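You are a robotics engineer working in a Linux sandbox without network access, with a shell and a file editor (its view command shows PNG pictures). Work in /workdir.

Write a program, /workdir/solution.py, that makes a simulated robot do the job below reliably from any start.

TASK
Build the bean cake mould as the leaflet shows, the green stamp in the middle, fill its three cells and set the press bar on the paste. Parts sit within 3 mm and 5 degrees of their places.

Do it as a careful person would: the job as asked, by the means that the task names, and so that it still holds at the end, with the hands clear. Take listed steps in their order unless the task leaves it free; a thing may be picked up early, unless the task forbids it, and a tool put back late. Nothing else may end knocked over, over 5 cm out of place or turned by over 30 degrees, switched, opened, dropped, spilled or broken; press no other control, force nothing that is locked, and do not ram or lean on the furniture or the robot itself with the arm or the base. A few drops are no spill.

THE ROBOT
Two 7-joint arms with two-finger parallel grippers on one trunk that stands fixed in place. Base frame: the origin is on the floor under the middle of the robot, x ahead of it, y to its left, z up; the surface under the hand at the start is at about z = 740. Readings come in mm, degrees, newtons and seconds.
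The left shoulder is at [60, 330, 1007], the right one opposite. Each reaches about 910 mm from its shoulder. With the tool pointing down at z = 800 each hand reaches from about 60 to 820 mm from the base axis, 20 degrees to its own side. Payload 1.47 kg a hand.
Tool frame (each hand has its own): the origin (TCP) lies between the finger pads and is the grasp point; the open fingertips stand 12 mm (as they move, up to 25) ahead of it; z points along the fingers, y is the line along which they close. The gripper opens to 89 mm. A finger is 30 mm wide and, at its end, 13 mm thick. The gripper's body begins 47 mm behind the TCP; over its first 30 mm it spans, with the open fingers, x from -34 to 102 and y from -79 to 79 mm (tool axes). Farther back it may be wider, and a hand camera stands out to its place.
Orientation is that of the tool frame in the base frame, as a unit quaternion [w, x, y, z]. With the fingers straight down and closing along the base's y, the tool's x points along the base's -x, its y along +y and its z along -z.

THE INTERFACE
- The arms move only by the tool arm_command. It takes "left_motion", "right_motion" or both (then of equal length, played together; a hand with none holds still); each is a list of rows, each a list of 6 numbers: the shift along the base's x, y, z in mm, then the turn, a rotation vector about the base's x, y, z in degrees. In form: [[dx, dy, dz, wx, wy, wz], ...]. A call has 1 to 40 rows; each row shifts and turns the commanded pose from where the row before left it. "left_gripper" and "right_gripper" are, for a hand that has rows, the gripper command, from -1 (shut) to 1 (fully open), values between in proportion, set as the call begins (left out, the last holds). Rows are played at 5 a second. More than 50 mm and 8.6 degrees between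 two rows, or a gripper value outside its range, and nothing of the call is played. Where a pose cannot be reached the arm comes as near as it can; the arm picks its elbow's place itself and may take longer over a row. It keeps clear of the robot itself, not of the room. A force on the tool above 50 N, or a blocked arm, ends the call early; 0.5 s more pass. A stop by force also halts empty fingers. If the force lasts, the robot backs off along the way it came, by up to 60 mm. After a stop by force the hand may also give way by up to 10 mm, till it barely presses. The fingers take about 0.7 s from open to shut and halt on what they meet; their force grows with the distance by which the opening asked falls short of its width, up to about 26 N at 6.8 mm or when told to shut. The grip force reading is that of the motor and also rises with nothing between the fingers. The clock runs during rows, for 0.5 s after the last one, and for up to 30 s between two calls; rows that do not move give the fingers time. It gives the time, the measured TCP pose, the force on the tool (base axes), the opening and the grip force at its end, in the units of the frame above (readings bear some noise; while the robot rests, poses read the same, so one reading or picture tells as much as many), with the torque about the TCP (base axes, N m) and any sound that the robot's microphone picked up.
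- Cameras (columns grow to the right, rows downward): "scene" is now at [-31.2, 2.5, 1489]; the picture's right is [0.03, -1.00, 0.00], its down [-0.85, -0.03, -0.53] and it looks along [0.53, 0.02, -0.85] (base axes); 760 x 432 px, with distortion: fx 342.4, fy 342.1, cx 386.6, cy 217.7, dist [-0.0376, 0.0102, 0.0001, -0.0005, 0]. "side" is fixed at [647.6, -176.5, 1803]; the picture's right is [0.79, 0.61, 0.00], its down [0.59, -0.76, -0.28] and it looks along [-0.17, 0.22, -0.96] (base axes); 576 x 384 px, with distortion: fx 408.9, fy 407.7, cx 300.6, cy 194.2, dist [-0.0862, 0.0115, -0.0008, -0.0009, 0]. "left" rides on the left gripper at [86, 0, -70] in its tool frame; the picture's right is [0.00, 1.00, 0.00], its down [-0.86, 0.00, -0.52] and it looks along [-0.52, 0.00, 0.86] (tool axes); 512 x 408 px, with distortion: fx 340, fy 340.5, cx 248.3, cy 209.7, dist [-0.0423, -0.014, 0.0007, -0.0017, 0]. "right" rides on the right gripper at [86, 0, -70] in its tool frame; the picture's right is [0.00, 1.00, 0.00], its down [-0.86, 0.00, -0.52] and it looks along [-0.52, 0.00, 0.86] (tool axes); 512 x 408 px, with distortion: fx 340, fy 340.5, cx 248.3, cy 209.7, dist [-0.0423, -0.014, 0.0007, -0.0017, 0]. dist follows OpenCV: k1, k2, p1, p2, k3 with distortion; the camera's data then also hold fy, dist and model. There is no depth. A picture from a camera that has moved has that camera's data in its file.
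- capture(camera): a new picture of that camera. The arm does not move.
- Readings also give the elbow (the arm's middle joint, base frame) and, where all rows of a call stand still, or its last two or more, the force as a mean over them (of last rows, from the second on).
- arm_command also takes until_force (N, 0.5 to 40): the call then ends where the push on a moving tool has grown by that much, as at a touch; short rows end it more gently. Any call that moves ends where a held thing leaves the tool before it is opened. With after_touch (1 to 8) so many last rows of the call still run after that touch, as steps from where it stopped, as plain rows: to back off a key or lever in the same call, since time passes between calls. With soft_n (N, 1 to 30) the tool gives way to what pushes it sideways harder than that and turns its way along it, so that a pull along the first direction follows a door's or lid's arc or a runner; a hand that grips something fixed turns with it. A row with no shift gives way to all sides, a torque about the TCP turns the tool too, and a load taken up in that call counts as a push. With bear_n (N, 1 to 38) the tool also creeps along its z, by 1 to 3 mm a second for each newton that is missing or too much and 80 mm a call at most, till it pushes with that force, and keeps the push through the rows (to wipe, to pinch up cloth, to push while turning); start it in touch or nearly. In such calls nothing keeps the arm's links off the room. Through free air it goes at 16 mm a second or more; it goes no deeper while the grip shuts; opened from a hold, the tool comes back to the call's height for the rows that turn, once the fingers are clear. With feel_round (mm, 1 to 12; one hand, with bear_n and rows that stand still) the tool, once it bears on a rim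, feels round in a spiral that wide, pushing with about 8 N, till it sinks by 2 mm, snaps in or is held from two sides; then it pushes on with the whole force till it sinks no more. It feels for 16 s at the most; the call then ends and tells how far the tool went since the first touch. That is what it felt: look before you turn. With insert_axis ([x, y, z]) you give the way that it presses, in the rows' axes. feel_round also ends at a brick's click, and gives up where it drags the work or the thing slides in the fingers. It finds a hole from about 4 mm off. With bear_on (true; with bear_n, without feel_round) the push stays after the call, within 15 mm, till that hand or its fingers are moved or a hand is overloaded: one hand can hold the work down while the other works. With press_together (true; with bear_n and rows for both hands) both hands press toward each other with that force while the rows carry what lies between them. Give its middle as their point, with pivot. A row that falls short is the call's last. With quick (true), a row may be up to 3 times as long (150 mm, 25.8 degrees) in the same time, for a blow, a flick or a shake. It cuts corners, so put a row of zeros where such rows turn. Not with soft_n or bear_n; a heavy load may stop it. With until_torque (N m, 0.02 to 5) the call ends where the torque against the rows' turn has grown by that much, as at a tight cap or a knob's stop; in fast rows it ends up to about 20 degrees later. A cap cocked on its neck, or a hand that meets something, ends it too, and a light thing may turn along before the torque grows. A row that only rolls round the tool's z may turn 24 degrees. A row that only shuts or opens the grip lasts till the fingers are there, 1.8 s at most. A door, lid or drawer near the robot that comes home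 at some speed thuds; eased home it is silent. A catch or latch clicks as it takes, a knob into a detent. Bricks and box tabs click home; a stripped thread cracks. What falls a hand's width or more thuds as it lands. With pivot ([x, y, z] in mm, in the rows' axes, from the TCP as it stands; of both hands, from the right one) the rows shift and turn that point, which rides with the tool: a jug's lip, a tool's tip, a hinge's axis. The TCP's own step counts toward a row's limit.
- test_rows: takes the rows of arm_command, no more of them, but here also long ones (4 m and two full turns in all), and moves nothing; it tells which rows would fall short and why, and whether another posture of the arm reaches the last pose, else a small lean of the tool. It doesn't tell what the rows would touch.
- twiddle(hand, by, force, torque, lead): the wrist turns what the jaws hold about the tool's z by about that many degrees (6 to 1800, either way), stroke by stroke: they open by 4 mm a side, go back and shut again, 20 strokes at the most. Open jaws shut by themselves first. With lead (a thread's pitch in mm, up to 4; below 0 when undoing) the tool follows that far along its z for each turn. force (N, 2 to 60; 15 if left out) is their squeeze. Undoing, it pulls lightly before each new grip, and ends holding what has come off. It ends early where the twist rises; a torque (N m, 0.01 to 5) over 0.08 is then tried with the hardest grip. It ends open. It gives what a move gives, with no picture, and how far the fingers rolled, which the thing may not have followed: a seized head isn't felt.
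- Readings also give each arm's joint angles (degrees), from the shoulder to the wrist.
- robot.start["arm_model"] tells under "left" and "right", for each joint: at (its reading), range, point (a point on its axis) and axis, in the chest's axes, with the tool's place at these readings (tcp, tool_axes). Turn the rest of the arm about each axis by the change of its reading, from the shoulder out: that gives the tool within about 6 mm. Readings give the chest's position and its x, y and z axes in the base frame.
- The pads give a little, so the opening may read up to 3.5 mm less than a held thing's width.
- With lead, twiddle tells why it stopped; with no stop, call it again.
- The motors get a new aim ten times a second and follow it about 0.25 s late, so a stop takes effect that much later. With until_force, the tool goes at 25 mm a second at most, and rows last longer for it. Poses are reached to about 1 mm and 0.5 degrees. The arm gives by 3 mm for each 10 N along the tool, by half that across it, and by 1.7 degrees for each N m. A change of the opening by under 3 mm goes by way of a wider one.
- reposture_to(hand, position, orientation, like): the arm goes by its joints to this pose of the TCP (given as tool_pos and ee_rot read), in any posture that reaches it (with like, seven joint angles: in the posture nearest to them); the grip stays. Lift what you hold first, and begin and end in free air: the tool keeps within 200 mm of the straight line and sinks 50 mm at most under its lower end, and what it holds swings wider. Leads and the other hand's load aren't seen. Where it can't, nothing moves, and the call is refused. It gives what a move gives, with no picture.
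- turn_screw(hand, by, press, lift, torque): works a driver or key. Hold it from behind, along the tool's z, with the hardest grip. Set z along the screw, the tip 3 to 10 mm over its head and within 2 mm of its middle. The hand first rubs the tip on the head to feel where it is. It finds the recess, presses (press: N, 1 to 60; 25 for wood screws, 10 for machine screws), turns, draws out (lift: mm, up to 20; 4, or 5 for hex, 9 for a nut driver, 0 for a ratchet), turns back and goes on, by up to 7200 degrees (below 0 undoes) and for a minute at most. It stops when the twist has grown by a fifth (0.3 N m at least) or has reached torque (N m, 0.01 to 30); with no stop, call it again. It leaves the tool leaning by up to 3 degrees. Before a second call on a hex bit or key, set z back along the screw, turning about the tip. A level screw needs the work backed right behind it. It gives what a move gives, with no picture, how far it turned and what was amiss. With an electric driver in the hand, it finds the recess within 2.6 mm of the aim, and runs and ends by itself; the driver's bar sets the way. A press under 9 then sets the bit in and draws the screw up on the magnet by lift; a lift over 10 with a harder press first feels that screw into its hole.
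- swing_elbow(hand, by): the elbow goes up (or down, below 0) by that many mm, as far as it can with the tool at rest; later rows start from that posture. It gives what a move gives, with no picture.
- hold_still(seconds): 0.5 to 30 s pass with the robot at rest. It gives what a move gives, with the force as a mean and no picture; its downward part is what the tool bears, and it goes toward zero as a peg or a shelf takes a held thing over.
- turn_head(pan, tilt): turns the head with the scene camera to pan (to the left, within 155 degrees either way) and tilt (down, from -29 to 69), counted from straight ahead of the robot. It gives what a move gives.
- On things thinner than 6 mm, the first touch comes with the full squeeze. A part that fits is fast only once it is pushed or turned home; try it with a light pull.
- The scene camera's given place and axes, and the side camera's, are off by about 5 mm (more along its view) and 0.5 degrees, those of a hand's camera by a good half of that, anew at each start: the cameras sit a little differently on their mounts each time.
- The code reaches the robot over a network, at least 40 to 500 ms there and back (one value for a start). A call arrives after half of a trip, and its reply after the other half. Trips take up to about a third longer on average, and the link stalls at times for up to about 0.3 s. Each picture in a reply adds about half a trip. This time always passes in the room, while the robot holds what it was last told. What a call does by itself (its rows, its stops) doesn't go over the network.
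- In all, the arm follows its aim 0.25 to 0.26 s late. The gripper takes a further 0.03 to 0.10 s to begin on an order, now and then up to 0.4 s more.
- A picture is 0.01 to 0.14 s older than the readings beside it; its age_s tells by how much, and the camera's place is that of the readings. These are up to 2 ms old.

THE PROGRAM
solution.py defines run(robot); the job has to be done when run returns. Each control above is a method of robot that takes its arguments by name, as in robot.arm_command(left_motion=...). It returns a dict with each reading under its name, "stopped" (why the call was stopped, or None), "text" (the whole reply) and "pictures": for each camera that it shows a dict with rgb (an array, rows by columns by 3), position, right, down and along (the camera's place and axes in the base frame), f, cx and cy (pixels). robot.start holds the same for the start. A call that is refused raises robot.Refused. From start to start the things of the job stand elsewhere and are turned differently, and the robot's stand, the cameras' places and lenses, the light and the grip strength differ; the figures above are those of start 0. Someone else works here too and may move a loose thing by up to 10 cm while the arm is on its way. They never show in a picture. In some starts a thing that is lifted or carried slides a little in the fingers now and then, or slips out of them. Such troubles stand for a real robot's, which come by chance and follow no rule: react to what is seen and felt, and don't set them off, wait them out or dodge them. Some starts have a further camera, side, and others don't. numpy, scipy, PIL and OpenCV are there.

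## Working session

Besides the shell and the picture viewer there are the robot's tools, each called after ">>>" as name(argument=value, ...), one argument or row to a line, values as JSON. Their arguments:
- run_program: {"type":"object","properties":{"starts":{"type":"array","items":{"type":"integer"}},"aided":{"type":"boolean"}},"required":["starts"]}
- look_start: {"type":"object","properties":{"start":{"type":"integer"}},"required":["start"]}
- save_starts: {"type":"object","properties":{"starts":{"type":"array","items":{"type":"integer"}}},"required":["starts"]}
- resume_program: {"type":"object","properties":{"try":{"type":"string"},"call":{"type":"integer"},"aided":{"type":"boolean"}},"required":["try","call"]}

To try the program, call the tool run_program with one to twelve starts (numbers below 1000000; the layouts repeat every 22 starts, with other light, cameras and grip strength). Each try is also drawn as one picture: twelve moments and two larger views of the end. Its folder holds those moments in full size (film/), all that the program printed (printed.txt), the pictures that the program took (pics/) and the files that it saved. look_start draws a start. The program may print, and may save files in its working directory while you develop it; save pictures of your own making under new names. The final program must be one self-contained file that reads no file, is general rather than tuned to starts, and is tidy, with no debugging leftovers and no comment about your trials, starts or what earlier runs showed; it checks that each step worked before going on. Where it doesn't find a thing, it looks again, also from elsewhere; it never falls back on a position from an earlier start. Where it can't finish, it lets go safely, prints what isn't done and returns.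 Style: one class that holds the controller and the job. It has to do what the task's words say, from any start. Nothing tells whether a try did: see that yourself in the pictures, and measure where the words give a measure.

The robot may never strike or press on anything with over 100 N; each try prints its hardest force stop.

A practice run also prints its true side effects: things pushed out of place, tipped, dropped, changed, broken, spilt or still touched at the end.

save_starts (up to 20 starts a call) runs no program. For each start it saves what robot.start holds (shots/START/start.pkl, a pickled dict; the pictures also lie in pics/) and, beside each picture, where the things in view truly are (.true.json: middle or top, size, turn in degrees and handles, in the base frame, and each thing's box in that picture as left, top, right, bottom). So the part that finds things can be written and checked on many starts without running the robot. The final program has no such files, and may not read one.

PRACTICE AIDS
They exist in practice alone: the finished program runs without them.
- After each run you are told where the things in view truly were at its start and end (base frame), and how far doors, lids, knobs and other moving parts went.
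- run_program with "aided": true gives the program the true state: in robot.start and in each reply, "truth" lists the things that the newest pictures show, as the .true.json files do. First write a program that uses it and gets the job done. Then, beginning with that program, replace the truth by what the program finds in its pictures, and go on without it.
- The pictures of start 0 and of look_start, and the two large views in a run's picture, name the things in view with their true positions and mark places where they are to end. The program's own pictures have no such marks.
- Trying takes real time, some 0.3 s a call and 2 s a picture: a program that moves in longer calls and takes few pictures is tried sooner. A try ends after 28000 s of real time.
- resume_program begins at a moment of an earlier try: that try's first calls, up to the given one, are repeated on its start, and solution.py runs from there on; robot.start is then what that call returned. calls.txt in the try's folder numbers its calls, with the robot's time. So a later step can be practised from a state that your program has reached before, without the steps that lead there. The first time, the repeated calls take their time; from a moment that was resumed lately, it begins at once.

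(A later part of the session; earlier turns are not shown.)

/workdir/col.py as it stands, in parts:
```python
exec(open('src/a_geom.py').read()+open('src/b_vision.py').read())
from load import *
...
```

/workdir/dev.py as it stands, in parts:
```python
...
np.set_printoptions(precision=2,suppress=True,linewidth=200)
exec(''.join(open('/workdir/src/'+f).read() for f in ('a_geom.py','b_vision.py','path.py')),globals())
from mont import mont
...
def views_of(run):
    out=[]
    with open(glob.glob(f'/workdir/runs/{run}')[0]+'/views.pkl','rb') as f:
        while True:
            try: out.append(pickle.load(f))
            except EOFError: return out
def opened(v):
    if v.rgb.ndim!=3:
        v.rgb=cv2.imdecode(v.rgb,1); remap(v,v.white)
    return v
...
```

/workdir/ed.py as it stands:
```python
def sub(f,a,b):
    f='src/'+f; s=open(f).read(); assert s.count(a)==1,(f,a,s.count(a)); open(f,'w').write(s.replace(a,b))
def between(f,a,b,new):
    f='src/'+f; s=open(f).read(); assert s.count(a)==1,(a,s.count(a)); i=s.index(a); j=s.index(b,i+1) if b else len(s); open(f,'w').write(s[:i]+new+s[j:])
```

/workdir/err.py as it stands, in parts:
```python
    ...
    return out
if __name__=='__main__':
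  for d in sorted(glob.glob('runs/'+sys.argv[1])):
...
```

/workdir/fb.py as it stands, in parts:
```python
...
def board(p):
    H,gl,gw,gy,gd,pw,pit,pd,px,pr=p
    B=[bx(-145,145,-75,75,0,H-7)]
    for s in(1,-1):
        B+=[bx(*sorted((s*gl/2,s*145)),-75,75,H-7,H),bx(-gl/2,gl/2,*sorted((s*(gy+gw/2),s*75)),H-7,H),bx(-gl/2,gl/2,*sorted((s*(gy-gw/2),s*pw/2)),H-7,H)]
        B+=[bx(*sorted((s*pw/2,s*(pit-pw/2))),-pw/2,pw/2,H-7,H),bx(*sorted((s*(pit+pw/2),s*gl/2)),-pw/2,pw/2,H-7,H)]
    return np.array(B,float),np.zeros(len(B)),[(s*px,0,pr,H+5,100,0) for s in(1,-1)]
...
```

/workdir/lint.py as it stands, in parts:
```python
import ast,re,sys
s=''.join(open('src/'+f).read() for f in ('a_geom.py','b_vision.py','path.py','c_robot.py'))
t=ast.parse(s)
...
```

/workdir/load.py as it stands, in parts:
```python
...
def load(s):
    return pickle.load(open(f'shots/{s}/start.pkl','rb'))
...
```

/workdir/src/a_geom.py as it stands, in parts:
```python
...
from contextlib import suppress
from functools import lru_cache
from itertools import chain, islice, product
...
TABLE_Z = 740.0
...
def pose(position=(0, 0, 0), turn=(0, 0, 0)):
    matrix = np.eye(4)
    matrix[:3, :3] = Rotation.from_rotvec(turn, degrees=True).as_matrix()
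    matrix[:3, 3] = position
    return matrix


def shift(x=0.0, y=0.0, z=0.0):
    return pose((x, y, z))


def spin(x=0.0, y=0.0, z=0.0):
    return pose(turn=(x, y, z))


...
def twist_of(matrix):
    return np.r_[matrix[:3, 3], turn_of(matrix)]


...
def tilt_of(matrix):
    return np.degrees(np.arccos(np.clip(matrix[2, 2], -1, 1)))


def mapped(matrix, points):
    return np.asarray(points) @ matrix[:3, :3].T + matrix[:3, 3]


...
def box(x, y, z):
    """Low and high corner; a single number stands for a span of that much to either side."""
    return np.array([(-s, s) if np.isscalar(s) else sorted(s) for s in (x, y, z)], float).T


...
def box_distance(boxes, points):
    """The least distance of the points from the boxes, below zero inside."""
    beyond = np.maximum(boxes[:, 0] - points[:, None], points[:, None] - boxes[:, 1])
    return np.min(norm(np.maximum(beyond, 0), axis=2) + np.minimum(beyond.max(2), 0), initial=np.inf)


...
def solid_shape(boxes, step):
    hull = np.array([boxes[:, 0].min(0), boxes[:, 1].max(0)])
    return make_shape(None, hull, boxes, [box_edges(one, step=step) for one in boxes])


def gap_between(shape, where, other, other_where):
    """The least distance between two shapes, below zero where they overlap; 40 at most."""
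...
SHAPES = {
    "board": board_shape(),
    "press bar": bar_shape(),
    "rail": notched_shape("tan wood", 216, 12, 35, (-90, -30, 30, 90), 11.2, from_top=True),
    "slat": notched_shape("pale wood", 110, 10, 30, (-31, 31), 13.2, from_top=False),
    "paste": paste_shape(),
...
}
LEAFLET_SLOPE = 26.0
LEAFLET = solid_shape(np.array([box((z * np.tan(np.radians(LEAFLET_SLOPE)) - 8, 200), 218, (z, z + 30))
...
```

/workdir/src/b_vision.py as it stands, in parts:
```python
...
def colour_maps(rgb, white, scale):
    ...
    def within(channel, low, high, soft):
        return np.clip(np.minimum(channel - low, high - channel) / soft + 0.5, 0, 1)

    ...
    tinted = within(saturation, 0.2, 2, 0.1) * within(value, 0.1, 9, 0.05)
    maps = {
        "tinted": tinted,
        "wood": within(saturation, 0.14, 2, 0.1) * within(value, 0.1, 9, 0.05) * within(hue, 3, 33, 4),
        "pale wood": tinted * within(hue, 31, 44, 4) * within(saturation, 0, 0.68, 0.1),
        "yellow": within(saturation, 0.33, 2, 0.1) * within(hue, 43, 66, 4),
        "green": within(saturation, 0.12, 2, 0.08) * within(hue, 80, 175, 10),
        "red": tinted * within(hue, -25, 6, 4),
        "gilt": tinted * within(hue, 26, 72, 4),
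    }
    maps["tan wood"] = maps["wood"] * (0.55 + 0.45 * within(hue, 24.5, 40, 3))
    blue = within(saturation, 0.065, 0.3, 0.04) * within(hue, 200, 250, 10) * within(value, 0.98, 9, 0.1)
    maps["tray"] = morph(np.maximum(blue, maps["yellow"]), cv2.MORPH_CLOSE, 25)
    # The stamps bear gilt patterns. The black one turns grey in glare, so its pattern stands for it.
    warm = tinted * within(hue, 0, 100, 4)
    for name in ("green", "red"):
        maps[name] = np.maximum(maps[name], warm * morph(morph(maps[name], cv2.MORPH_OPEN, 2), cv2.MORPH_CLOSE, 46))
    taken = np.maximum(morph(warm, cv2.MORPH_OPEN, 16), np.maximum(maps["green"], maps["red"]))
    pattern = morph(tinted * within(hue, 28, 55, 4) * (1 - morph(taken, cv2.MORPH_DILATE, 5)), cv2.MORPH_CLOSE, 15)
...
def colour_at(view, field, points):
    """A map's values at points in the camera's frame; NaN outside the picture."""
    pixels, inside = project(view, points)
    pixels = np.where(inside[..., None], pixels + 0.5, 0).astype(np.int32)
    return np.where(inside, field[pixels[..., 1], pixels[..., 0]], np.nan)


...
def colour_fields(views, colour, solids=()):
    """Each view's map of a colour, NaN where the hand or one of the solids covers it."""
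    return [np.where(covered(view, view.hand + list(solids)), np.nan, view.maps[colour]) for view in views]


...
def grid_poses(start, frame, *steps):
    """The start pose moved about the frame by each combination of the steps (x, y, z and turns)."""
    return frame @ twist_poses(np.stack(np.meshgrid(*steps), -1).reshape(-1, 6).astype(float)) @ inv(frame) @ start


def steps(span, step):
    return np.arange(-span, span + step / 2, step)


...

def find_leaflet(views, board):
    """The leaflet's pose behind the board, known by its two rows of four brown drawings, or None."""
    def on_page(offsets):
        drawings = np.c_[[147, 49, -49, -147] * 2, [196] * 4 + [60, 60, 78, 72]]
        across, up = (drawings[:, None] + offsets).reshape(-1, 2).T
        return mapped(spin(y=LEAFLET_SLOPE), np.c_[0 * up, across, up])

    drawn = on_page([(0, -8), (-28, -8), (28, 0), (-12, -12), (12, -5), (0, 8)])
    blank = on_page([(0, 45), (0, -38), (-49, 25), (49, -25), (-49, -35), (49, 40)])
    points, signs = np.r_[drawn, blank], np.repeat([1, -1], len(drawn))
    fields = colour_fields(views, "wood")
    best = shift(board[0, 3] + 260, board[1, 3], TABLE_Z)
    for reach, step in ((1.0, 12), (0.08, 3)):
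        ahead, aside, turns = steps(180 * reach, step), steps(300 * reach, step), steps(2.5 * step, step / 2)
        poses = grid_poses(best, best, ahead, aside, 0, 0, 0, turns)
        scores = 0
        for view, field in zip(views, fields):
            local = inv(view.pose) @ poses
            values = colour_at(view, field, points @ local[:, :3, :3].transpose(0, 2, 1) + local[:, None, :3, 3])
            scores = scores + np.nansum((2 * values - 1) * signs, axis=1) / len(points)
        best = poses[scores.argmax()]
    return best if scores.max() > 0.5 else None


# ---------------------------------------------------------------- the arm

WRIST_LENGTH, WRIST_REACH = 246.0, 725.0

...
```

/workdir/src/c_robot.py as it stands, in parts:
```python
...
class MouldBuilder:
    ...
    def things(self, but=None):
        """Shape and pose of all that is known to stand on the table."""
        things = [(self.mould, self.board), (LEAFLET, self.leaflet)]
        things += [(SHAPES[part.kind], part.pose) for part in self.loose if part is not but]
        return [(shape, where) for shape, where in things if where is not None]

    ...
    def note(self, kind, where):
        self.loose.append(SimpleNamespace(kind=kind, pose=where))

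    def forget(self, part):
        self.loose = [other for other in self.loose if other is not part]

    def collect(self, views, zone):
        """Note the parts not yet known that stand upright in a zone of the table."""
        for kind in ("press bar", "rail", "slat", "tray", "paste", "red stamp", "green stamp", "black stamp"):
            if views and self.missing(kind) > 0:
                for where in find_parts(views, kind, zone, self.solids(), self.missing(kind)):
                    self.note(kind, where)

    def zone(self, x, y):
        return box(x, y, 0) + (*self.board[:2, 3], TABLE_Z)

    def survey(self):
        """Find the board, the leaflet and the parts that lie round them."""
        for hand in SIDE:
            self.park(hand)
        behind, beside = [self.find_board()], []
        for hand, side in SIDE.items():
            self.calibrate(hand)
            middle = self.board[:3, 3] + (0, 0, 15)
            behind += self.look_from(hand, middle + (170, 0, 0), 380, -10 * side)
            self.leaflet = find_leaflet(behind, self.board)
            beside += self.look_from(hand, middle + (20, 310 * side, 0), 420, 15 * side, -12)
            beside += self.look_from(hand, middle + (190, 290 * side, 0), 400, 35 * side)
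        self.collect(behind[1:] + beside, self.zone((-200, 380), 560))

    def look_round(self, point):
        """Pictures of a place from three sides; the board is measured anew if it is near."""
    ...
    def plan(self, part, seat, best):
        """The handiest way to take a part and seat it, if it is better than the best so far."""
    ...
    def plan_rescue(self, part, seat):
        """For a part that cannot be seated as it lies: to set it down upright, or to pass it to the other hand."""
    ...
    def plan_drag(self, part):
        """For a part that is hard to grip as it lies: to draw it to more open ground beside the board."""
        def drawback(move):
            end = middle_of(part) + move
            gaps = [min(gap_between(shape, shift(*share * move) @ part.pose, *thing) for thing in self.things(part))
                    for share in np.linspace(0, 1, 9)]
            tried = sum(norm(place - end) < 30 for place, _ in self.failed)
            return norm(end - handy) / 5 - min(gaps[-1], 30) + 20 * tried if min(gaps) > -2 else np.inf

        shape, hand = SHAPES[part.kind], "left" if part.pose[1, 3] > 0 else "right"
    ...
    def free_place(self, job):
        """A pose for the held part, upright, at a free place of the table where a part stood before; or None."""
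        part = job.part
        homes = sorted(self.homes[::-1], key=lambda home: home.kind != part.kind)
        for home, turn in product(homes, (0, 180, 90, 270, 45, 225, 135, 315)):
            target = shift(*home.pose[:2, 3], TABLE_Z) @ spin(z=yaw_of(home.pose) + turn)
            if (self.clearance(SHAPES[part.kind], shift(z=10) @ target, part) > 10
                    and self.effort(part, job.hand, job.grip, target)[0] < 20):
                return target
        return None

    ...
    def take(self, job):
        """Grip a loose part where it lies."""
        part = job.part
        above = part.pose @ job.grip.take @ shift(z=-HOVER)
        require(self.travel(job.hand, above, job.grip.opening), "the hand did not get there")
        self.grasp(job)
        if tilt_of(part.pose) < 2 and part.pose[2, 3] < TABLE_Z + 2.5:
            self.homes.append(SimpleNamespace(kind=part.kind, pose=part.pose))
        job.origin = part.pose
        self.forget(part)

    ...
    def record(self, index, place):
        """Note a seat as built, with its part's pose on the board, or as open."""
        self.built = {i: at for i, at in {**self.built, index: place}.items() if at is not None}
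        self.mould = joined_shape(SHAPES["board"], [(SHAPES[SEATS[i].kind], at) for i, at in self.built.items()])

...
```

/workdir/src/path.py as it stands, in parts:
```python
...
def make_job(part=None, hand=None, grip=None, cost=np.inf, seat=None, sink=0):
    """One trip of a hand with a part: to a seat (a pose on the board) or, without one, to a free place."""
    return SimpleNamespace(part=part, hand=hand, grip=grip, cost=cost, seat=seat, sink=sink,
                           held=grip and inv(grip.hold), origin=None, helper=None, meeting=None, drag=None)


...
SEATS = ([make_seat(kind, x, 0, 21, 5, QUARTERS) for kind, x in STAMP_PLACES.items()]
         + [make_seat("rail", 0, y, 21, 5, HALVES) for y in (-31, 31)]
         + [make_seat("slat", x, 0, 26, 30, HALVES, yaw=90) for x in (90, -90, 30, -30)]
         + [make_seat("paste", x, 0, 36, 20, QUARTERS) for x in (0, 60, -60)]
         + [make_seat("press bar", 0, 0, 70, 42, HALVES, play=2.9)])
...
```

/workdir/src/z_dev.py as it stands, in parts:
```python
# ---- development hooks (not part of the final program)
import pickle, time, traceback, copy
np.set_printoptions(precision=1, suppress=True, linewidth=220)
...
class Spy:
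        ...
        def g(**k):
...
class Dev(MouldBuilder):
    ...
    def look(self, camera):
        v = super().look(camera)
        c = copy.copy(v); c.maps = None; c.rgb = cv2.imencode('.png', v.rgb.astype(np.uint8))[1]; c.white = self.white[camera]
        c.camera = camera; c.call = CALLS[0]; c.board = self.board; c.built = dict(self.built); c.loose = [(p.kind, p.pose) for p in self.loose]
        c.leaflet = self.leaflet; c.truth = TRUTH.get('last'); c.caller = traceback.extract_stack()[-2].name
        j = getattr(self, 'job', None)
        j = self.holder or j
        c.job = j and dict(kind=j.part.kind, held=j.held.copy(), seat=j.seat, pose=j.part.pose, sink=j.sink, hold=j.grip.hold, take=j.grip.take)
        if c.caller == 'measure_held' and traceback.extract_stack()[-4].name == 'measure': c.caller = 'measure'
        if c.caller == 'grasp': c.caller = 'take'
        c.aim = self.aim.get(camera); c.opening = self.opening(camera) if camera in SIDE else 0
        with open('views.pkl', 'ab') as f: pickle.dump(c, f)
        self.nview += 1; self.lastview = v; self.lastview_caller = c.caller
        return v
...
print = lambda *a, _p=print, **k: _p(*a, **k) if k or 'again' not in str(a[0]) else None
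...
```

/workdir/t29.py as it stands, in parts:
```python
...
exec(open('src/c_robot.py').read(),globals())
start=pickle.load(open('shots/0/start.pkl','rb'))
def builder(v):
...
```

View /workdir/m.png

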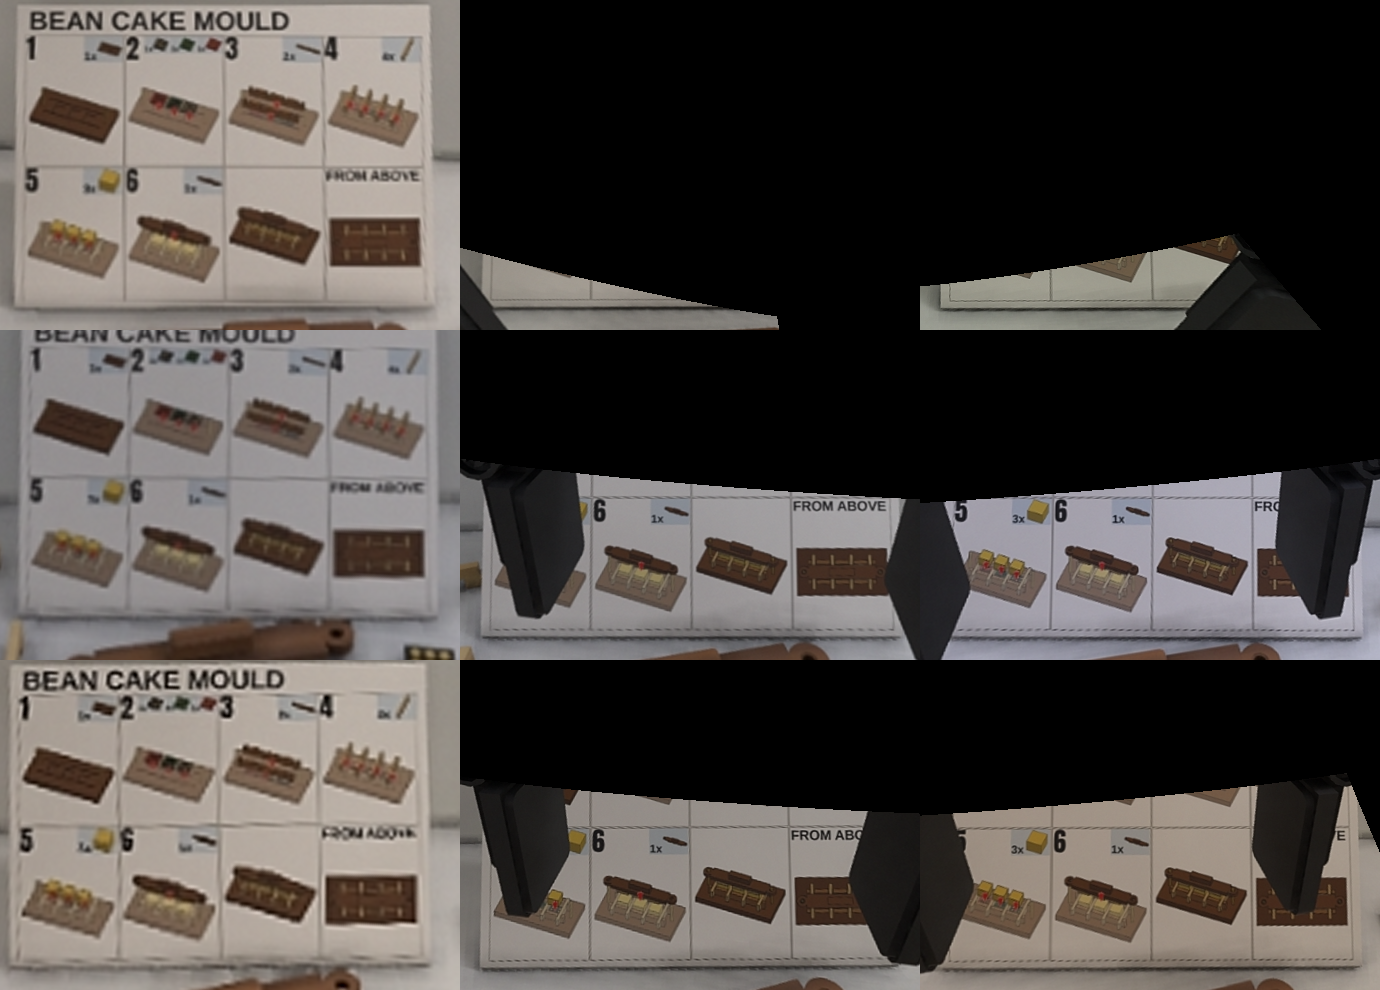

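```bash
cd /workdir && cat ed.py && python3 - <<'E'
from ed import *
between('src/b_vision.py','def find_leaflet(','''

# ---------------------------------------------------------------- the arm''','''def find_leaflet(views, board):
    """The leaflet's pose behind the board, or None; it is known by its brown drawings and measured by its rules."""
    def search(guess, colour, marks, blanks, spans, step):
        across, up = np.concatenate([marks, blanks]).T
        points = mapped(spin(y=LEAFLET_SLOPE), np.c_[0 * up, across, up])
        signs = np.repeat([1, -1], [len(marks), len(blanks)])
        poses = grid_poses(guess, guess, *(steps(span, step) for span in spans[:2]), 0, 0, 0, steps(spans[2], step / 2))
        scores = 0
        for view, field in zip(views, colour_fields(views, colour)):
            local = inv(view.pose) @ poses
            values = colour_at(view, field, points @ local[:, :3, :3].transpose(0, 2, 1) + local[:, None, :3, 3])
            scores = scores + np.nansum((2 * values - 1) * signs, axis=1) / len(points)
        return poses[scores.argmax()], scores.max()

    drawings = np.c_[[147, 49, -49, -147] * 2, [196] * 4 + [60, 60, 78, 72]][:, None]
    drawn = (drawings + [(0, -8), (-28, -8), (28, 0), (-12, -12), (12, -5), (0, 8)]).reshape(-1, 2)
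    blank = (drawings + [(0, 45), (0, -38), (-49, 25), (49, -25), (-49, -35), (49, 40)]).reshape(-1, 2)
    where = shift(board[0, 3] + 260, board[1, 3], TABLE_Z)
    for spans, step in (((180, 300, 30), 12), ((15, 24, 7.5), 3)):
        where, score = search(where, "wood", drawn, blank, spans, step)
    if score < 0.5:
        return None
    ruled = np.array([*product(steps(190, 20), (10.5, 142)), *product(steps(200, 100), range(20, 140, 15))])
    for spans, step in (((26, 16, 5), 2), ((2, 2, 1), 0.5)):
        where, _ = search(where, "rule", ruled, ruled + (4, 4), spans, step)
    return where
''')
sub('src/b_vision.py','''        "gilt": tinted * within(hue, 26, 72, 4),
''','''        "gilt": tinted * within(hue, 26, 72, 4),
        "rule": np.clip(20 * (cv2.blur(value, (7, 7)) - value), 0, 1),
''')
sub('src/a_geom.py','LEAFLET_SLOPE = 26.0','LEAFLET_SLOPE = 26.8')
E
sed -n '/^def find_leaflet/,/^WRIST/p' src/b_vision.py | tail -12
cat > lf3.py <<'E'
from dev import *
D=pickle.load(open('leaf.pkl','rb'))
for k,(S,B,est,T,L) in D.items():
    sc=[v for v in S if v.camera=='scene'][-1]
    look=[v for v in S if v.camera!='scene']
    l=[v for v in look if v.camera=='left']; r=[v for v in look if v.camera=='right']
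    W=pose((*T['centre'][:2],740),(0,0,T['yaw']+90))@shift(-96.5)
    vs=[sc]+[x[-3] if len(x)>=7 else x[-1] for x in (l,r)]
    for v in vs: opened(v)
    t=time.time(); a=find_leaflet(vs[:2],B); w=find_leaflet(vs,B)
    print(k,len(l),len(r),twist_of(inv(W)@est)[[0,1,5]].round(1),twist_of(inv(W)@a)[[0,1,5]].round(1),twist_of(inv(W)@w)[[0,1,5]].round(1),round(time.time()-t,1))
E
python3 lf3.py
```

```text
def sub(f,a,b):
    f='src/'+f; s=open(f).read(); assert s.count(a)==1,(f,a,s.count(a)); open(f,'w').write(s.replace(a,b))
def between(f,a,b,new):
    f='src/'+f; s=open(f).read(); assert s.count(a)==1,(a,s.count(a)); i=s.index(a); j=s.index(b,i+1) if b else len(s); open(f,'w').write(s[:i]+new+s[j:])
        scores = 0
        for view, field in zip(views, fields):
            local = inv(view.pose) @ poses
            values = colour_at(view, field, points @ local[:, :3, :3].transpose(0, 2, 1) + local[:, None, :3, 3])
            scores = scores + np.nansum((2 * values - 1) * signs, axis=1) / len(points)
        best = poses[scores.argmax()]
    return best if scores.max() > 0.5 else None


# ---------------------------------------------------------------- the arm

WRIST_LENGTH, WRIST_REACH = 246.0, 725.0
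026_start57 10 4 [-3.6  6.  -1. ] [-12.4  11.5  -2.5] [-12.4  11.5  -2.5] 2.3
026_start58 7 7 [-3.7 -7.6 -2. ] [ 5.3 -7.4  1. ] [-3.7 -7.6 -2. ] 1.8
026_start59 7 7 [-13.   5.  -2.] [-13.   5.  -2.] [-13.   5.  -2.] 1.8
026_start60 7 7 [-12.9   6.5  -2.5] [-15.9   3.6  -2.5] [-12.9   6.5  -2.5] 1.4
026_start61 7 7 [12.8  5.6  0.5] [12.8  5.6  0.5] [12.8  5.6  0.5] 1.4
026_start62 7 7 [-3.9  4.5  1. ] [-0.9  4.4 -0.5] [-3.9  4.5  1. ] 1.5
026_start63 7 7 [-1.8  4.2 -1.5] [ 1.2  4.2 -3. ] [-1.8  4.2 -1.5] 1.5
026_start64 7 7 [-9.1  3.8 -2. ] [-11.7   3.8  -2. ] [-9.1  3.8 -2. ] 1.7
026_start65 7 7 [-14.6  11.1  -2.5] [-14.7   5.1  -2.5] [-14.6  11.1  -2.5] 1.5
026_start66 7 4 [-9.4 10.7 -2. ] [-10.1  11.1  -2. ] [-10.1  11.1  -2. ] 1.6
026_start67 7 7 [-13.7   6.7  -1.5] [-16.7   6.7  -3. ] [-13.7   6.7  -1.5] 1.5
026_start68 7 7 [-2.3  2.9  0. ] [-5.3  3.1  1.5] [-2.3  2.9  0. ] 1.7
027_start69 7 7 [21.9 -3.5  2.5] [27.7  5.6 -5. ] [21.9 -3.5  2.5] 1.6
027_start70 7 7 [-0.9  4.7  0.5] [8.2 2.  2. ] [-0.9  4.7  0.5] 1.8
027_start71 7 7 [-12.6   8.4  -2.5] [-12.6   8.4  -2.5] [-12.6   8.4  -2.5] 1.6
027_start72 7 7 [-6.7 -6.2 -2. ] [-6.7 -6.2 -2. ] [-6.7 -6.2 -2. ] 1.8
027_start73 7 7 [-1.8  5.6 -0.5] [-1.8  4.4 -0.5] [-1.8  5.6 -0.5] 1.5
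027_start74 7 7 [-3.6  1.2  2.5] [-3.6  4.2  1. ] [-3.6  1.2  2.5] 1.4
027_start75 7 7 [-12.8   3.5  -0.5] [-15.9   9.5  -2. ] [-12.8   3.5  -0.5] 1.4
027_start76 7 7 [-14.    2.1  -3.5] [-17.1  -0.8  -2. ] [-14.    2.1  -3.5] 1.5
027_start77 7 7 [-9.1  3.9 -3. ] [-0.1  3.9  0. ] [-9.1  3.9 -3. ] 1.5
027_start78 7 7 [-5.1  4.6 -1. ] [-2.1  4.6 -1. ] [-5.1  4.6 -1. ] 1.6
027_start79 7 7 [-2.5  5.6 -1. ] [0.5 5.7 0.5] [-2.5  5.6 -1. ] 1.7
027_start80 7 7 [-13.2   5.8  -2. ] [-13.2   8.8  -0.5] [-13.2   5.8  -2. ] 1.7
029_start1003 7 7 [-13.5   9.   -2.5] [-0.3  8.1  2. ] [-13.5   9.   -2.5] 1.7
029_start1004 7 7 [-13.4   7.5  -2. ] [-10.5  16.6  -2. ] [-13.4   7.5  -2. ] 1.6Traceback (most recent call last):
  File "<stdin>", line 2, in <module>
  File "/workdir/ed.py", line 4, in between
    f='src/'+f; s=open(f).read(); assert s.count(a)==1,(a,s.count(a)); i=s.index(a); j=s.index(b,i+1) if b else len(s); open(f,'w').write(s[:i]+new+s[j:])
                  ~~~~^^^
FileNotFoundError: [Errno 2] No such file or directory: 'src/src/b_vision.py'
```

```bash
cd /workdir && python3 - <<'E'
from ed import *
between('b_vision.py','def find_leaflet(','''

# ---------------------------------------------------------------- the arm''','''def find_leaflet(views, board):
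    """The leaflet's pose behind the board, or None; it is known by its brown drawings and measured by its rules."""
    def search(guess, colour, marks, blanks, spans, step):
        across, up = np.concatenate([marks, blanks]).T
        points = mapped(spin(y=LEAFLET_SLOPE), np.c_[0 * up, across, up])
        signs = np.repeat([1, -1], [len(marks), len(blanks)])
        poses = grid_poses(guess, guess, *(steps(span, step) for span in spans[:2]), 0, 0, 0, steps(spans[2], step / 2))
        scores = 0
        for view, field in zip(views, colour_fields(views, colour)):
            local = inv(view.pose) @ poses
            values = colour_at(view, field, points @ local[:, :3, :3].transpose(0, 2, 1) + local[:, None, :3, 3])
            scores = scores + np.nansum((2 * values - 1) * signs, axis=1) / len(points)
        return poses[scores.argmax()], scores.max()

    drawings = np.c_[[147, 49, -49, -147] * 2, [196] * 4 + [60, 60, 78, 72]][:, None]
    drawn = (drawings + [(0, -8), (-28, -8), (28, 0), (-12, -12), (12, -5), (0, 8)]).reshape(-1, 2)
    blank = (drawings + [(0, 45), (0, -38), (-49, 25), (49, -25), (-49, -35), (49, 40)]).reshape(-1, 2)
    where = shift(board[0, 3] + 260, board[1, 3], TABLE_Z)
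    for spans, step in (((180, 300, 30), 12), ((15, 24, 7.5), 3)):
        where, score = search(where, "wood", drawn, blank, spans, step)
    if score < 0.5:
        return None
    ruled = np.array([*product(steps(190, 20), (10.5, 142)), *product(steps(200, 100), range(20, 140, 15))])
    for spans, step in (((26, 16, 5), 2), ((2, 2, 1), 0.5)):
        where, _ = search(where, "rule", ruled, ruled + (4, 4), spans, step)
    return where
''')
sub('b_vision.py','''        "gilt": tinted * within(hue, 26, 72, 4),
''','''        "gilt": tinted * within(hue, 26, 72, 4),
        "rule": np.clip(20 * (cv2.blur(value, (7, 7)) - value), 0, 1),
''')
sub('a_geom.py','LEAFLET_SLOPE = 26.0','LEAFLET_SLOPE = 26.8')
E
python3 lf3.py
```

```text
026_start57 10 4 [-3.6  6.  -1. ] [ 1.7 21.5 -0.3] [ 1.8  5.9 -0. ] 3.9
026_start58 7 7 [-3.7 -7.6 -2. ] [ 0.6 -0.5  0.7] [ 0.5 -1.2  0.2] 3.9
026_start59 7 7 [-13.   5.  -2.] [-9.4 -1.1  0. ] [-0.3  0.1  0. ] 2.9
026_start60 7 7 [-12.9   6.5  -2.5] [ 0.8 -0.7  0. ] [ 0.6 -0.6 -0.3] 2.7
026_start61 7 7 [12.8  5.6  0.5] [ 0.6 -0.1  1. ] [1.3 0.9 0.2] 2.2
026_start62 7 7 [-3.9  4.5  1. ] [-11.2   3.8   0.2] [-0.1  1.  -0.7] 2.1
026_start63 7 7 [-1.8  4.2 -1.5] [ 0.2 -0.5  0.3] [ 0.5 -0.4 -0.3] 1.8
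026_start64 7 7 [-9.1  3.8 -2. ] [ 1.5  1.7 -0.3] [ 2.3  1.4 -0.8] 1.9
026_start65 7 7 [-14.6  11.1  -2.5] [-0.   0.4  0. ] [0.2 1.1 0. ] 2.1
026_start66 7 4 [-9.4 10.7 -2. ] [-8.4  5.5  0.7] [-8.4  6.   0.5] 2.3
026_start67 7 7 [-13.7   6.7  -1.5] [ 0.1 -1.2  0.2] [-0.  -1.2 -0. ] 2.0
026_start68 7 7 [-2.3  2.9  0. ] [0.6 0.1 0.5] [ 0.6 -0.6  0. ] 2.1
027_start69 7 7 [21.9 -3.5  2.5] [ 0.2 -0.1 -0. ] [ 0.1 -0.9  0. ] 2.2
027_start70 7 7 [-0.9  4.7  0.5] [ 2.8 -0.3  0.8] [ 2.   0.7 -0. ] 2.1
027_start71 7 7 [-12.6   8.4  -2.5] [ 1.5 -0.3 -0. ] [ 1.  -0.8  0.2] 2.1
027_start72 7 7 [-6.7 -6.2 -2. ] [-0.1 -1.   0.2] [ 0.4 -1.5  0.2] 2.1
027_start73 7 7 [-1.8  5.6 -0.5] [0.6 0.9 0.3] [ 0.7  0.6 -0.2] 2.2
027_start74 7 7 [-3.6  1.2  2.5] [-1.4 -1.8  0.7] [-0.3 -1.3  0.5] 2.0
027_start75 7 7 [-12.8   3.5  -0.5] [ 0.4 -0.7  0.2] [ 0.6 -1.1  0.5] 2.1
027_start76 7 7 [-14.    2.1  -3.5] [ 1.3 -1.9  0.7] [ 1.2 -1.9  0.7] 2.0
027_start77 7 7 [-9.1  3.9 -3. ] [-8.7  1.9  0.7] [ 0.8 -0.1  0. ] 2.1
027_start78 7 7 [-5.1  4.6 -1. ] [  0. -10.   1.] [-0.1 -0.9  0.5] 2.1
027_start79 7 7 [-2.5  5.6 -1. ] [ 1.3  2.  -0. ] [ 1.3  1.  -0.5] 3.0
027_start80 7 7 [-13.2   5.8  -2. ] [-10.3   6.7   0.5] [ 0.7  0.3 -0. ] 2.5
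029_start1003 7 7 [-13.5   9.   -2.5] [ 0.6  1.3 -0.5] [ 0.6  1.4 -0.5] 2.0
029_start1004 7 7 [-13.4   7.5  -2. ] [ 1.3 -0.9  0.7] [ 0.7 -1.1  0.5] 2.1
```

```bash
cd /workdir && cat > lf.py <<'E'
from dev import *
import os
out={}
for d in sorted(glob.glob('runs/02[1679]*')):
    V=views_of(os.path.basename(d)); T=None
    for v in V:
        for t in (v.truth or []):
            if t['name']=='leaflet': T=t
    n=[i for i,v in enumerate(V) if v.loose][0]
    if T: out[d[5:]]=(V[:n],V[n].board,V[n].leaflet,T,V[n].loose)
pickle.dump(out,open('leaf.pkl','wb'))
E
python3 lf.py; sed -i 's/(10.5, 142)/(1, 10.5, 142)/' src/b_vision.py; python3 lf3.py
```

```text
021_start48 7 7 [-4.   4.2 -1. ] [0.4 1.1 0.3] [ 0.4  0.5 -0.2] 3.8
021_start52 7 7 [8.2 3.9 1. ] [ 1.5 -0.5  0.5] [ 1.2 -1.2  0.8] 2.8
021_start53 7 7 [-3.1  0.7  1. ] [-0.8 -0.8  0.7] [-0.1 -1.7  0.5] 1.9
021_start54 7 7 [-7.8 -6.5 -0.5] [ 0.4 -0.9  0.2] [ 0.4 -0.9  0.2] 2.1
021_start55 7 7 [-5.7  1.1  1.5] [0.7 0.1 0.5] [ 0.5  0.4 -0.3] 2.3
021_start56 7 7 [-13.7   2.   -2.5] [ 1.3 -0.4  0.8] [ 1.1 -0.2  0.5] 2.4
026_start57 10 7 [-12.4  11.5  -2.5] [ 1.7 21.5 -0.3] [ 1.4  0.4 -0.3] 2.3
026_start58 7 7 [-3.7 -7.6 -2. ] [ 0.6 -0.5  0.7] [ 0.5 -1.2  0.2] 2.4
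026_start59 7 7 [-13.   5.  -2.] [-0.8 -0.4  0.3] [-0.3  0.1  0. ] 2.2
026_start60 7 7 [-12.9   6.5  -2.5] [ 0.3 -0.2 -0.2] [ 0.1 -0.6 -0.3] 2.6
026_start61 7 7 [12.8  5.6  0.5] [ 1.1 -0.1  0.7] [1.3 0.9 0.2] 2.3
026_start62 7 7 [-3.9  4.5  1. ] [-0.1  2.2  0. ] [-0.1  1.  -0.7] 2.4
026_start63 7 7 [-1.8  4.2 -1.5] [ 0.2 -0.5  0. ] [ 0.5 -0.4 -0.3] 2.2
026_start64 7 7 [-9.1  3.8 -2. ] [ 1.5  1.7 -0.3] [ 1.8  1.4 -0.5] 2.4
026_start65 7 7 [-14.6  11.1  -2.5] [-0.   0.4  0. ] [0.2 1.1 0. ] 2.1
026_start66 7 7 [-10.1  11.1  -2. ] [2.1 6.1 0.3] [ 1.4 -0.3  0. ] 2.4
026_start67 7 7 [-13.7   6.7  -1.5] [ 0.1 -1.2  0.2] [-0.  -1.2 -0. ] 2.0
026_start68 7 7 [-2.3  2.9  0. ] [ 0.6 -0.4  0.5] [ 0.6 -0.6  0.5] 2.2
027_start69 7 7 [21.9 -3.5  2.5] [ 0.4 -0.6 -0. ] [ 0.1 -0.9  0. ] 2.1
027_start70 7 7 [-0.9  4.7  0.5] [ 2.8 -0.3  0.8] [ 2.   0.7 -0. ] 2.3
027_start71 7 7 [-12.6   8.4  -2.5] [ 1.5 -0.8  0.3] [ 1.  -0.8  0.2] 2.3
027_start72 7 7 [-6.7 -6.2 -2. ] [-0.1 -1.5  0.5] [ 0.4 -1.5  0.2] 2.3
027_start73 7 7 [-1.8  5.6 -0.5] [12.2 13.8  0.5] [ 0.7  0.6 -0.3] 3.2
027_start74 7 7 [-3.6  1.2  2.5] [ 0.  -1.2  0.3] [ 0.2 -1.3  0.5] 3.3
027_start75 7 7 [-12.8   3.5  -0.5] [ 0.4 -1.2  0.5] [ 0.6 -1.1  0.5] 2.5
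027_start76 7 7 [-14.    2.1  -3.5] [ 0.8 -1.9  0.5] [ 0.8 -1.9  0.5] 3.0
027_start77 7 7 [-9.1  3.9 -3. ] [ 1.3 -0.1  0. ] [ 0.8 -0.1  0. ] 3.4
027_start78 7 7 [-5.1  4.6 -1. ] [-0.4 -9.9  0.7] [-0.1 -0.9  0.5] 3.2
027_start79 7 7 [-2.5  5.6 -1. ] [ 1.8  2.  -0. ] [ 1.8  0.5 -0. ] 3.7
027_start80 7 7 [-13.2   5.8  -2. ] [ 1.1 -0.4  0.7] [ 0.7 -0.2  0.5] 2.8
029_start1003 7 7 [-13.5   9.   -2.5] [ 1.6  0.8 -0.3] [ 1.1  0.8 -0.3] 3.0
029_start1004 7 7 [-13.4   7.5  -2. ] [ 1.8 -0.4  0.7] [ 0.7 -0.6  0.5] 3.1
```

```bash
cd /workdir && python3 - <<'E'
from ed import *
between('a_geom.py','LEAFLET = solid_shape(','''

def tip_reach''','''LEAFLET = solid_shape(np.array([box((z * np.tan(np.radians(LEAFLET_SLOPE)) - 3, 200), 214, (z, z + 10 + 20 * (z >= 30)))
                                for z in (0, 10, 20, *range(30, 265, 30))]), 20.0)
''')
E
ls shots | tr '\n' ' '; cat > mc.py <<'E'
# mc.py PART NPARTS N : displace a part at random, see whether a plan is found
import pickle,sys,time,numpy as np
np.set_printoptions(precision=1,suppress=True,linewidth=200)
exec(''.join(open('/workdir/src/'+f).read() for f in ('a_geom.py','b_vision.py','path.py','c_robot.py')),globals())
def builder(B,T,L):
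    start=pickle.load(open('shots/0/start.pkl','rb'))
    m=MouldBuilder(SimpleNamespace(start=start))
    m.board=B; m.leaflet=pose((*T['centre'][:2],740),(0,0,T['yaw']+90))@shift(-96)
    for k,p in L: m.note(k,p)
    return m
EDGE={57:455}
def cases():
    D=pickle.load(open('leaf.pkl','rb')); seen={}
    for k,(S,B,est,T,L) in D.items(): seen.setdefault(int(k.split('start')[1])%22,(k,B,T,L))
    return [seen[k] for k in sorted(seen)]
def advance(m,index):
    """state in which the seats before index are built"""
    for i in range(index):
        c=sorted((p for p in m.loose if p.kind==SEATS[i].kind),key=lambda p:p.pose[0,3])
        if c: m.homes.append(SimpleNamespace(kind=c[0].kind,pose=c[0].pose)); m.forget(c[0])
        m.record(i,SEATS[i].places[0])
def decide(m,part,seat):
    j=m.plan(part,seat,make_job())
    if j.part: return 'plan',j
    j=m.plan_rescue(part,seat)
    if j: return ('hand' if j.helper else 'put'),j
    j=m.plan_drag(part)
    return ('drag' if j else 'NONE'),j
if __name__=='__main__':
    me,n,N=map(int,sys.argv[1:4]); rng=np.random.default_rng(me+int(sys.argv[4])); C=cases(); bad=[]; from collections import Counter; cnt=Counter()
    for t in range(N):
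        name,B,T,L=C[rng.integers(len(C))]; index=int(rng.choice([0,0,1,1,2,2,3,4,5,6,7,8,9,10,11,12])); m=builder(B,T,L); advance(m,index); seat=SEATS[index]
        c=[p for p in m.loose if p.kind==seat.kind]
        if not c: continue
        part=c[rng.integers(len(c))]; p0=part.pose
        for _ in range(50):
            a=rng.uniform(0,2*np.pi); d=rng.uniform(30,100); p=shift(d*np.cos(a),d*np.sin(a))@p0; p[2,3]=740
            if min(gap_between(SHAPES[part.kind],p,*th) for th in m.things(part))>5 and not any(q.kind=='tray' and box_distance(np.array([SHAPES['tray'].hull]),mapped(inv(q.pose),p[None,:3,3]+(0,0,5)))<0 for q in m.loose): break
        else: continue
        part.pose=p; t0=time.time(); what,j=decide(m,part,seat); cnt[what]+=1
        if what!='plan':
            bad.append((name,B,T,[(q.kind,q.pose) for q in m.loose],dict(m.built),[(h.kind,h.pose) for h in m.homes],[q is part for q in m.loose].index(True),index,what))
            print(name,index,part.kind,twist_of(p)[[0,1,5]].round(),'leaf',round((inv(m.leaflet)@p)[0,3]),what,round(time.time()-t0),flush=True)
    print(cnt); pickle.dump(bad,open(f'mc{me}.pkl','wb'))
E
export OMP_NUM_THREADS=1 OPENBLAS_NUM_THREADS=1; (timeout 560 python3 mc.py 0 2 250 0 > o1.txt 2>&1 & timeout 560 python3 mc.py 1 2 250 0 > o2.txt 2>&1; wait); cat o1.txt o2.txt
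```

```text
0 1 10 11 12 13 14 15 16 17 18 19 2 20 21 3 4 5 6 7 8 9 027_start72 7 slat [924. 431. 124.] leaf 72 drag 2
021_start48 3 rail [469. 383.  90.] leaf -293 put 11
027_start72 1 red stamp [ 809. -255.   39.] leaf -31 put 2
026_start59 11 paste [ 897. -110.   11.] leaf 111 hand 8
027_start72 1 red stamp [ 822. -218.   39.] leaf -19 put 2
Counter({'plan': 245, 'put': 3, 'drag': 1, 'hand': 1})
026_start65 3 rail [416. 181.  90.] leaf -327 drag 22
026_start58 2 black stamp [ 860. -404.   86.] leaf 142 put 1
021_start48 5 slat [930. 352. 121.] leaf 165 drag 2
027_start72 11 paste [ 909. -256.   28.] leaf 69 hand 7
021_start53 6 slat [753. 356. 110.] leaf -52 put 9
Counter({'plan': 244, 'drag': 2, 'put': 2, 'hand': 1})
```

```bash
cd /workdir && python3 - <<'E'
from ed import *
sub('c_robot.py','''        if tilt_of(part.pose) < 2 and part.pose[2, 3] < TABLE_Z + 2.5:
            self.homes.append(SimpleNamespace(kind=part.kind, pose=part.pose))
''','')
sub('c_robot.py','''        self.collect(behind[1:] + beside, self.zone((-200, 380), 560))
''','''        self.collect(behind[1:] + beside, self.zone((-200, 380), 560))
        self.homes = [copy(part) for part in self.loose if part.kind != "tray" and part.pose[2, 3] < TABLE_Z + 2.5]
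''')
sub('c_robot.py','sorted(self.homes[::-1], key','sorted(self.homes, key')
sub('c_robot.py','''            return norm(end - handy) / 5 - min(gaps[-1], 30) + 20 * tried if min(gaps) > -2 else np.inf
''','''            free = min(gaps) > min(gaps[0], 0) - 2
            return norm(end - handy) / 5 - min(gaps[-1], 30) + 20 * tried if free else np.inf
''')
sub('a_geom.py','from functools','from copy import copy\nfrom functools')
E
sed -i 's/^import pickle, time, traceback, copy$/import pickle, time, traceback/; s/copy\.copy(v)/copy(v)/' src/z_dev.py
python3 - <<'E'
s=open('/workdir/mc.py').read()
s=s.replace("    return m\n","    m.homes=[copy(q) for q in m.loose if q.kind!='tray' and q.pose[2,3]<742.5]\n    return m\n",1)
s=s.replace("if c: m.homes.append(SimpleNamespace(kind=c[0].kind,pose=c[0].pose)); m.forget(c[0])","if c: m.forget(c[0])")
s=s.replace("if min(gap_between(SHAPES[part.kind],p,*th) for th in m.things(part))>5 and","g=sorted(gap_between(SHAPES[part.kind],p,*th) for th in m.things(part))\n            if g[0]>3 and g[1]<int(sys.argv[5]) and")
s=s.replace("what,round(time","np.round(g[:3]),what,round(time")
open('/workdir/mc.py','w').write(s)
E
cat > x3.py <<'E'
from mc import *
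name,B,T,L=[c for c in cases() if c[0].endswith(('58','80'))][0]
m=builder(B,T,L); p=[q for q in m.loose if q.kind=='green stamp'][0]; p.pose=pose((675,-254,740),(0,0,-11))
w,j=decide(m,p,SEATS[0]); print(name,w,j.cost,twist_of(p.pose@j.grip.take))
E
export OMP_NUM_THREADS=1 OPENBLAS_NUM_THREADS=1; python3 x3.py; (timeout 540 python3 mc.py 0 2 220 10 22 > o1.txt 2>&1 & timeout 540 python3 mc.py 1 2 220 10 22 > o2.txt 2>&1; wait); cat o1.txt o2.txt
```

```text
026_start58 plan 7.704808899706329 [ 675.  -254.   770.6   17.3  179.2   -0. ]
021_start53 5 slat [697. 317. 105.] leaf -108 [10. 15. 40.] put 12
026_start62 1 red stamp [729. -93.  84.] leaf -51 [11. 21. 40.] put 3
Counter({'plan': 77, 'put': 2})
026_start64 2 black stamp [ 742. -274.   51.] leaf -20 [ 6. 14. 40.] put 5
021_start56 7 slat [804.  77.  -1.] leaf 20 [ 6. 11. 40.] put 8
027_start73 6 slat [731. 119. 177.] leaf 13 [ 3. 16. 40.] put 13
Counter({'plan': 88, 'put': 3})
```

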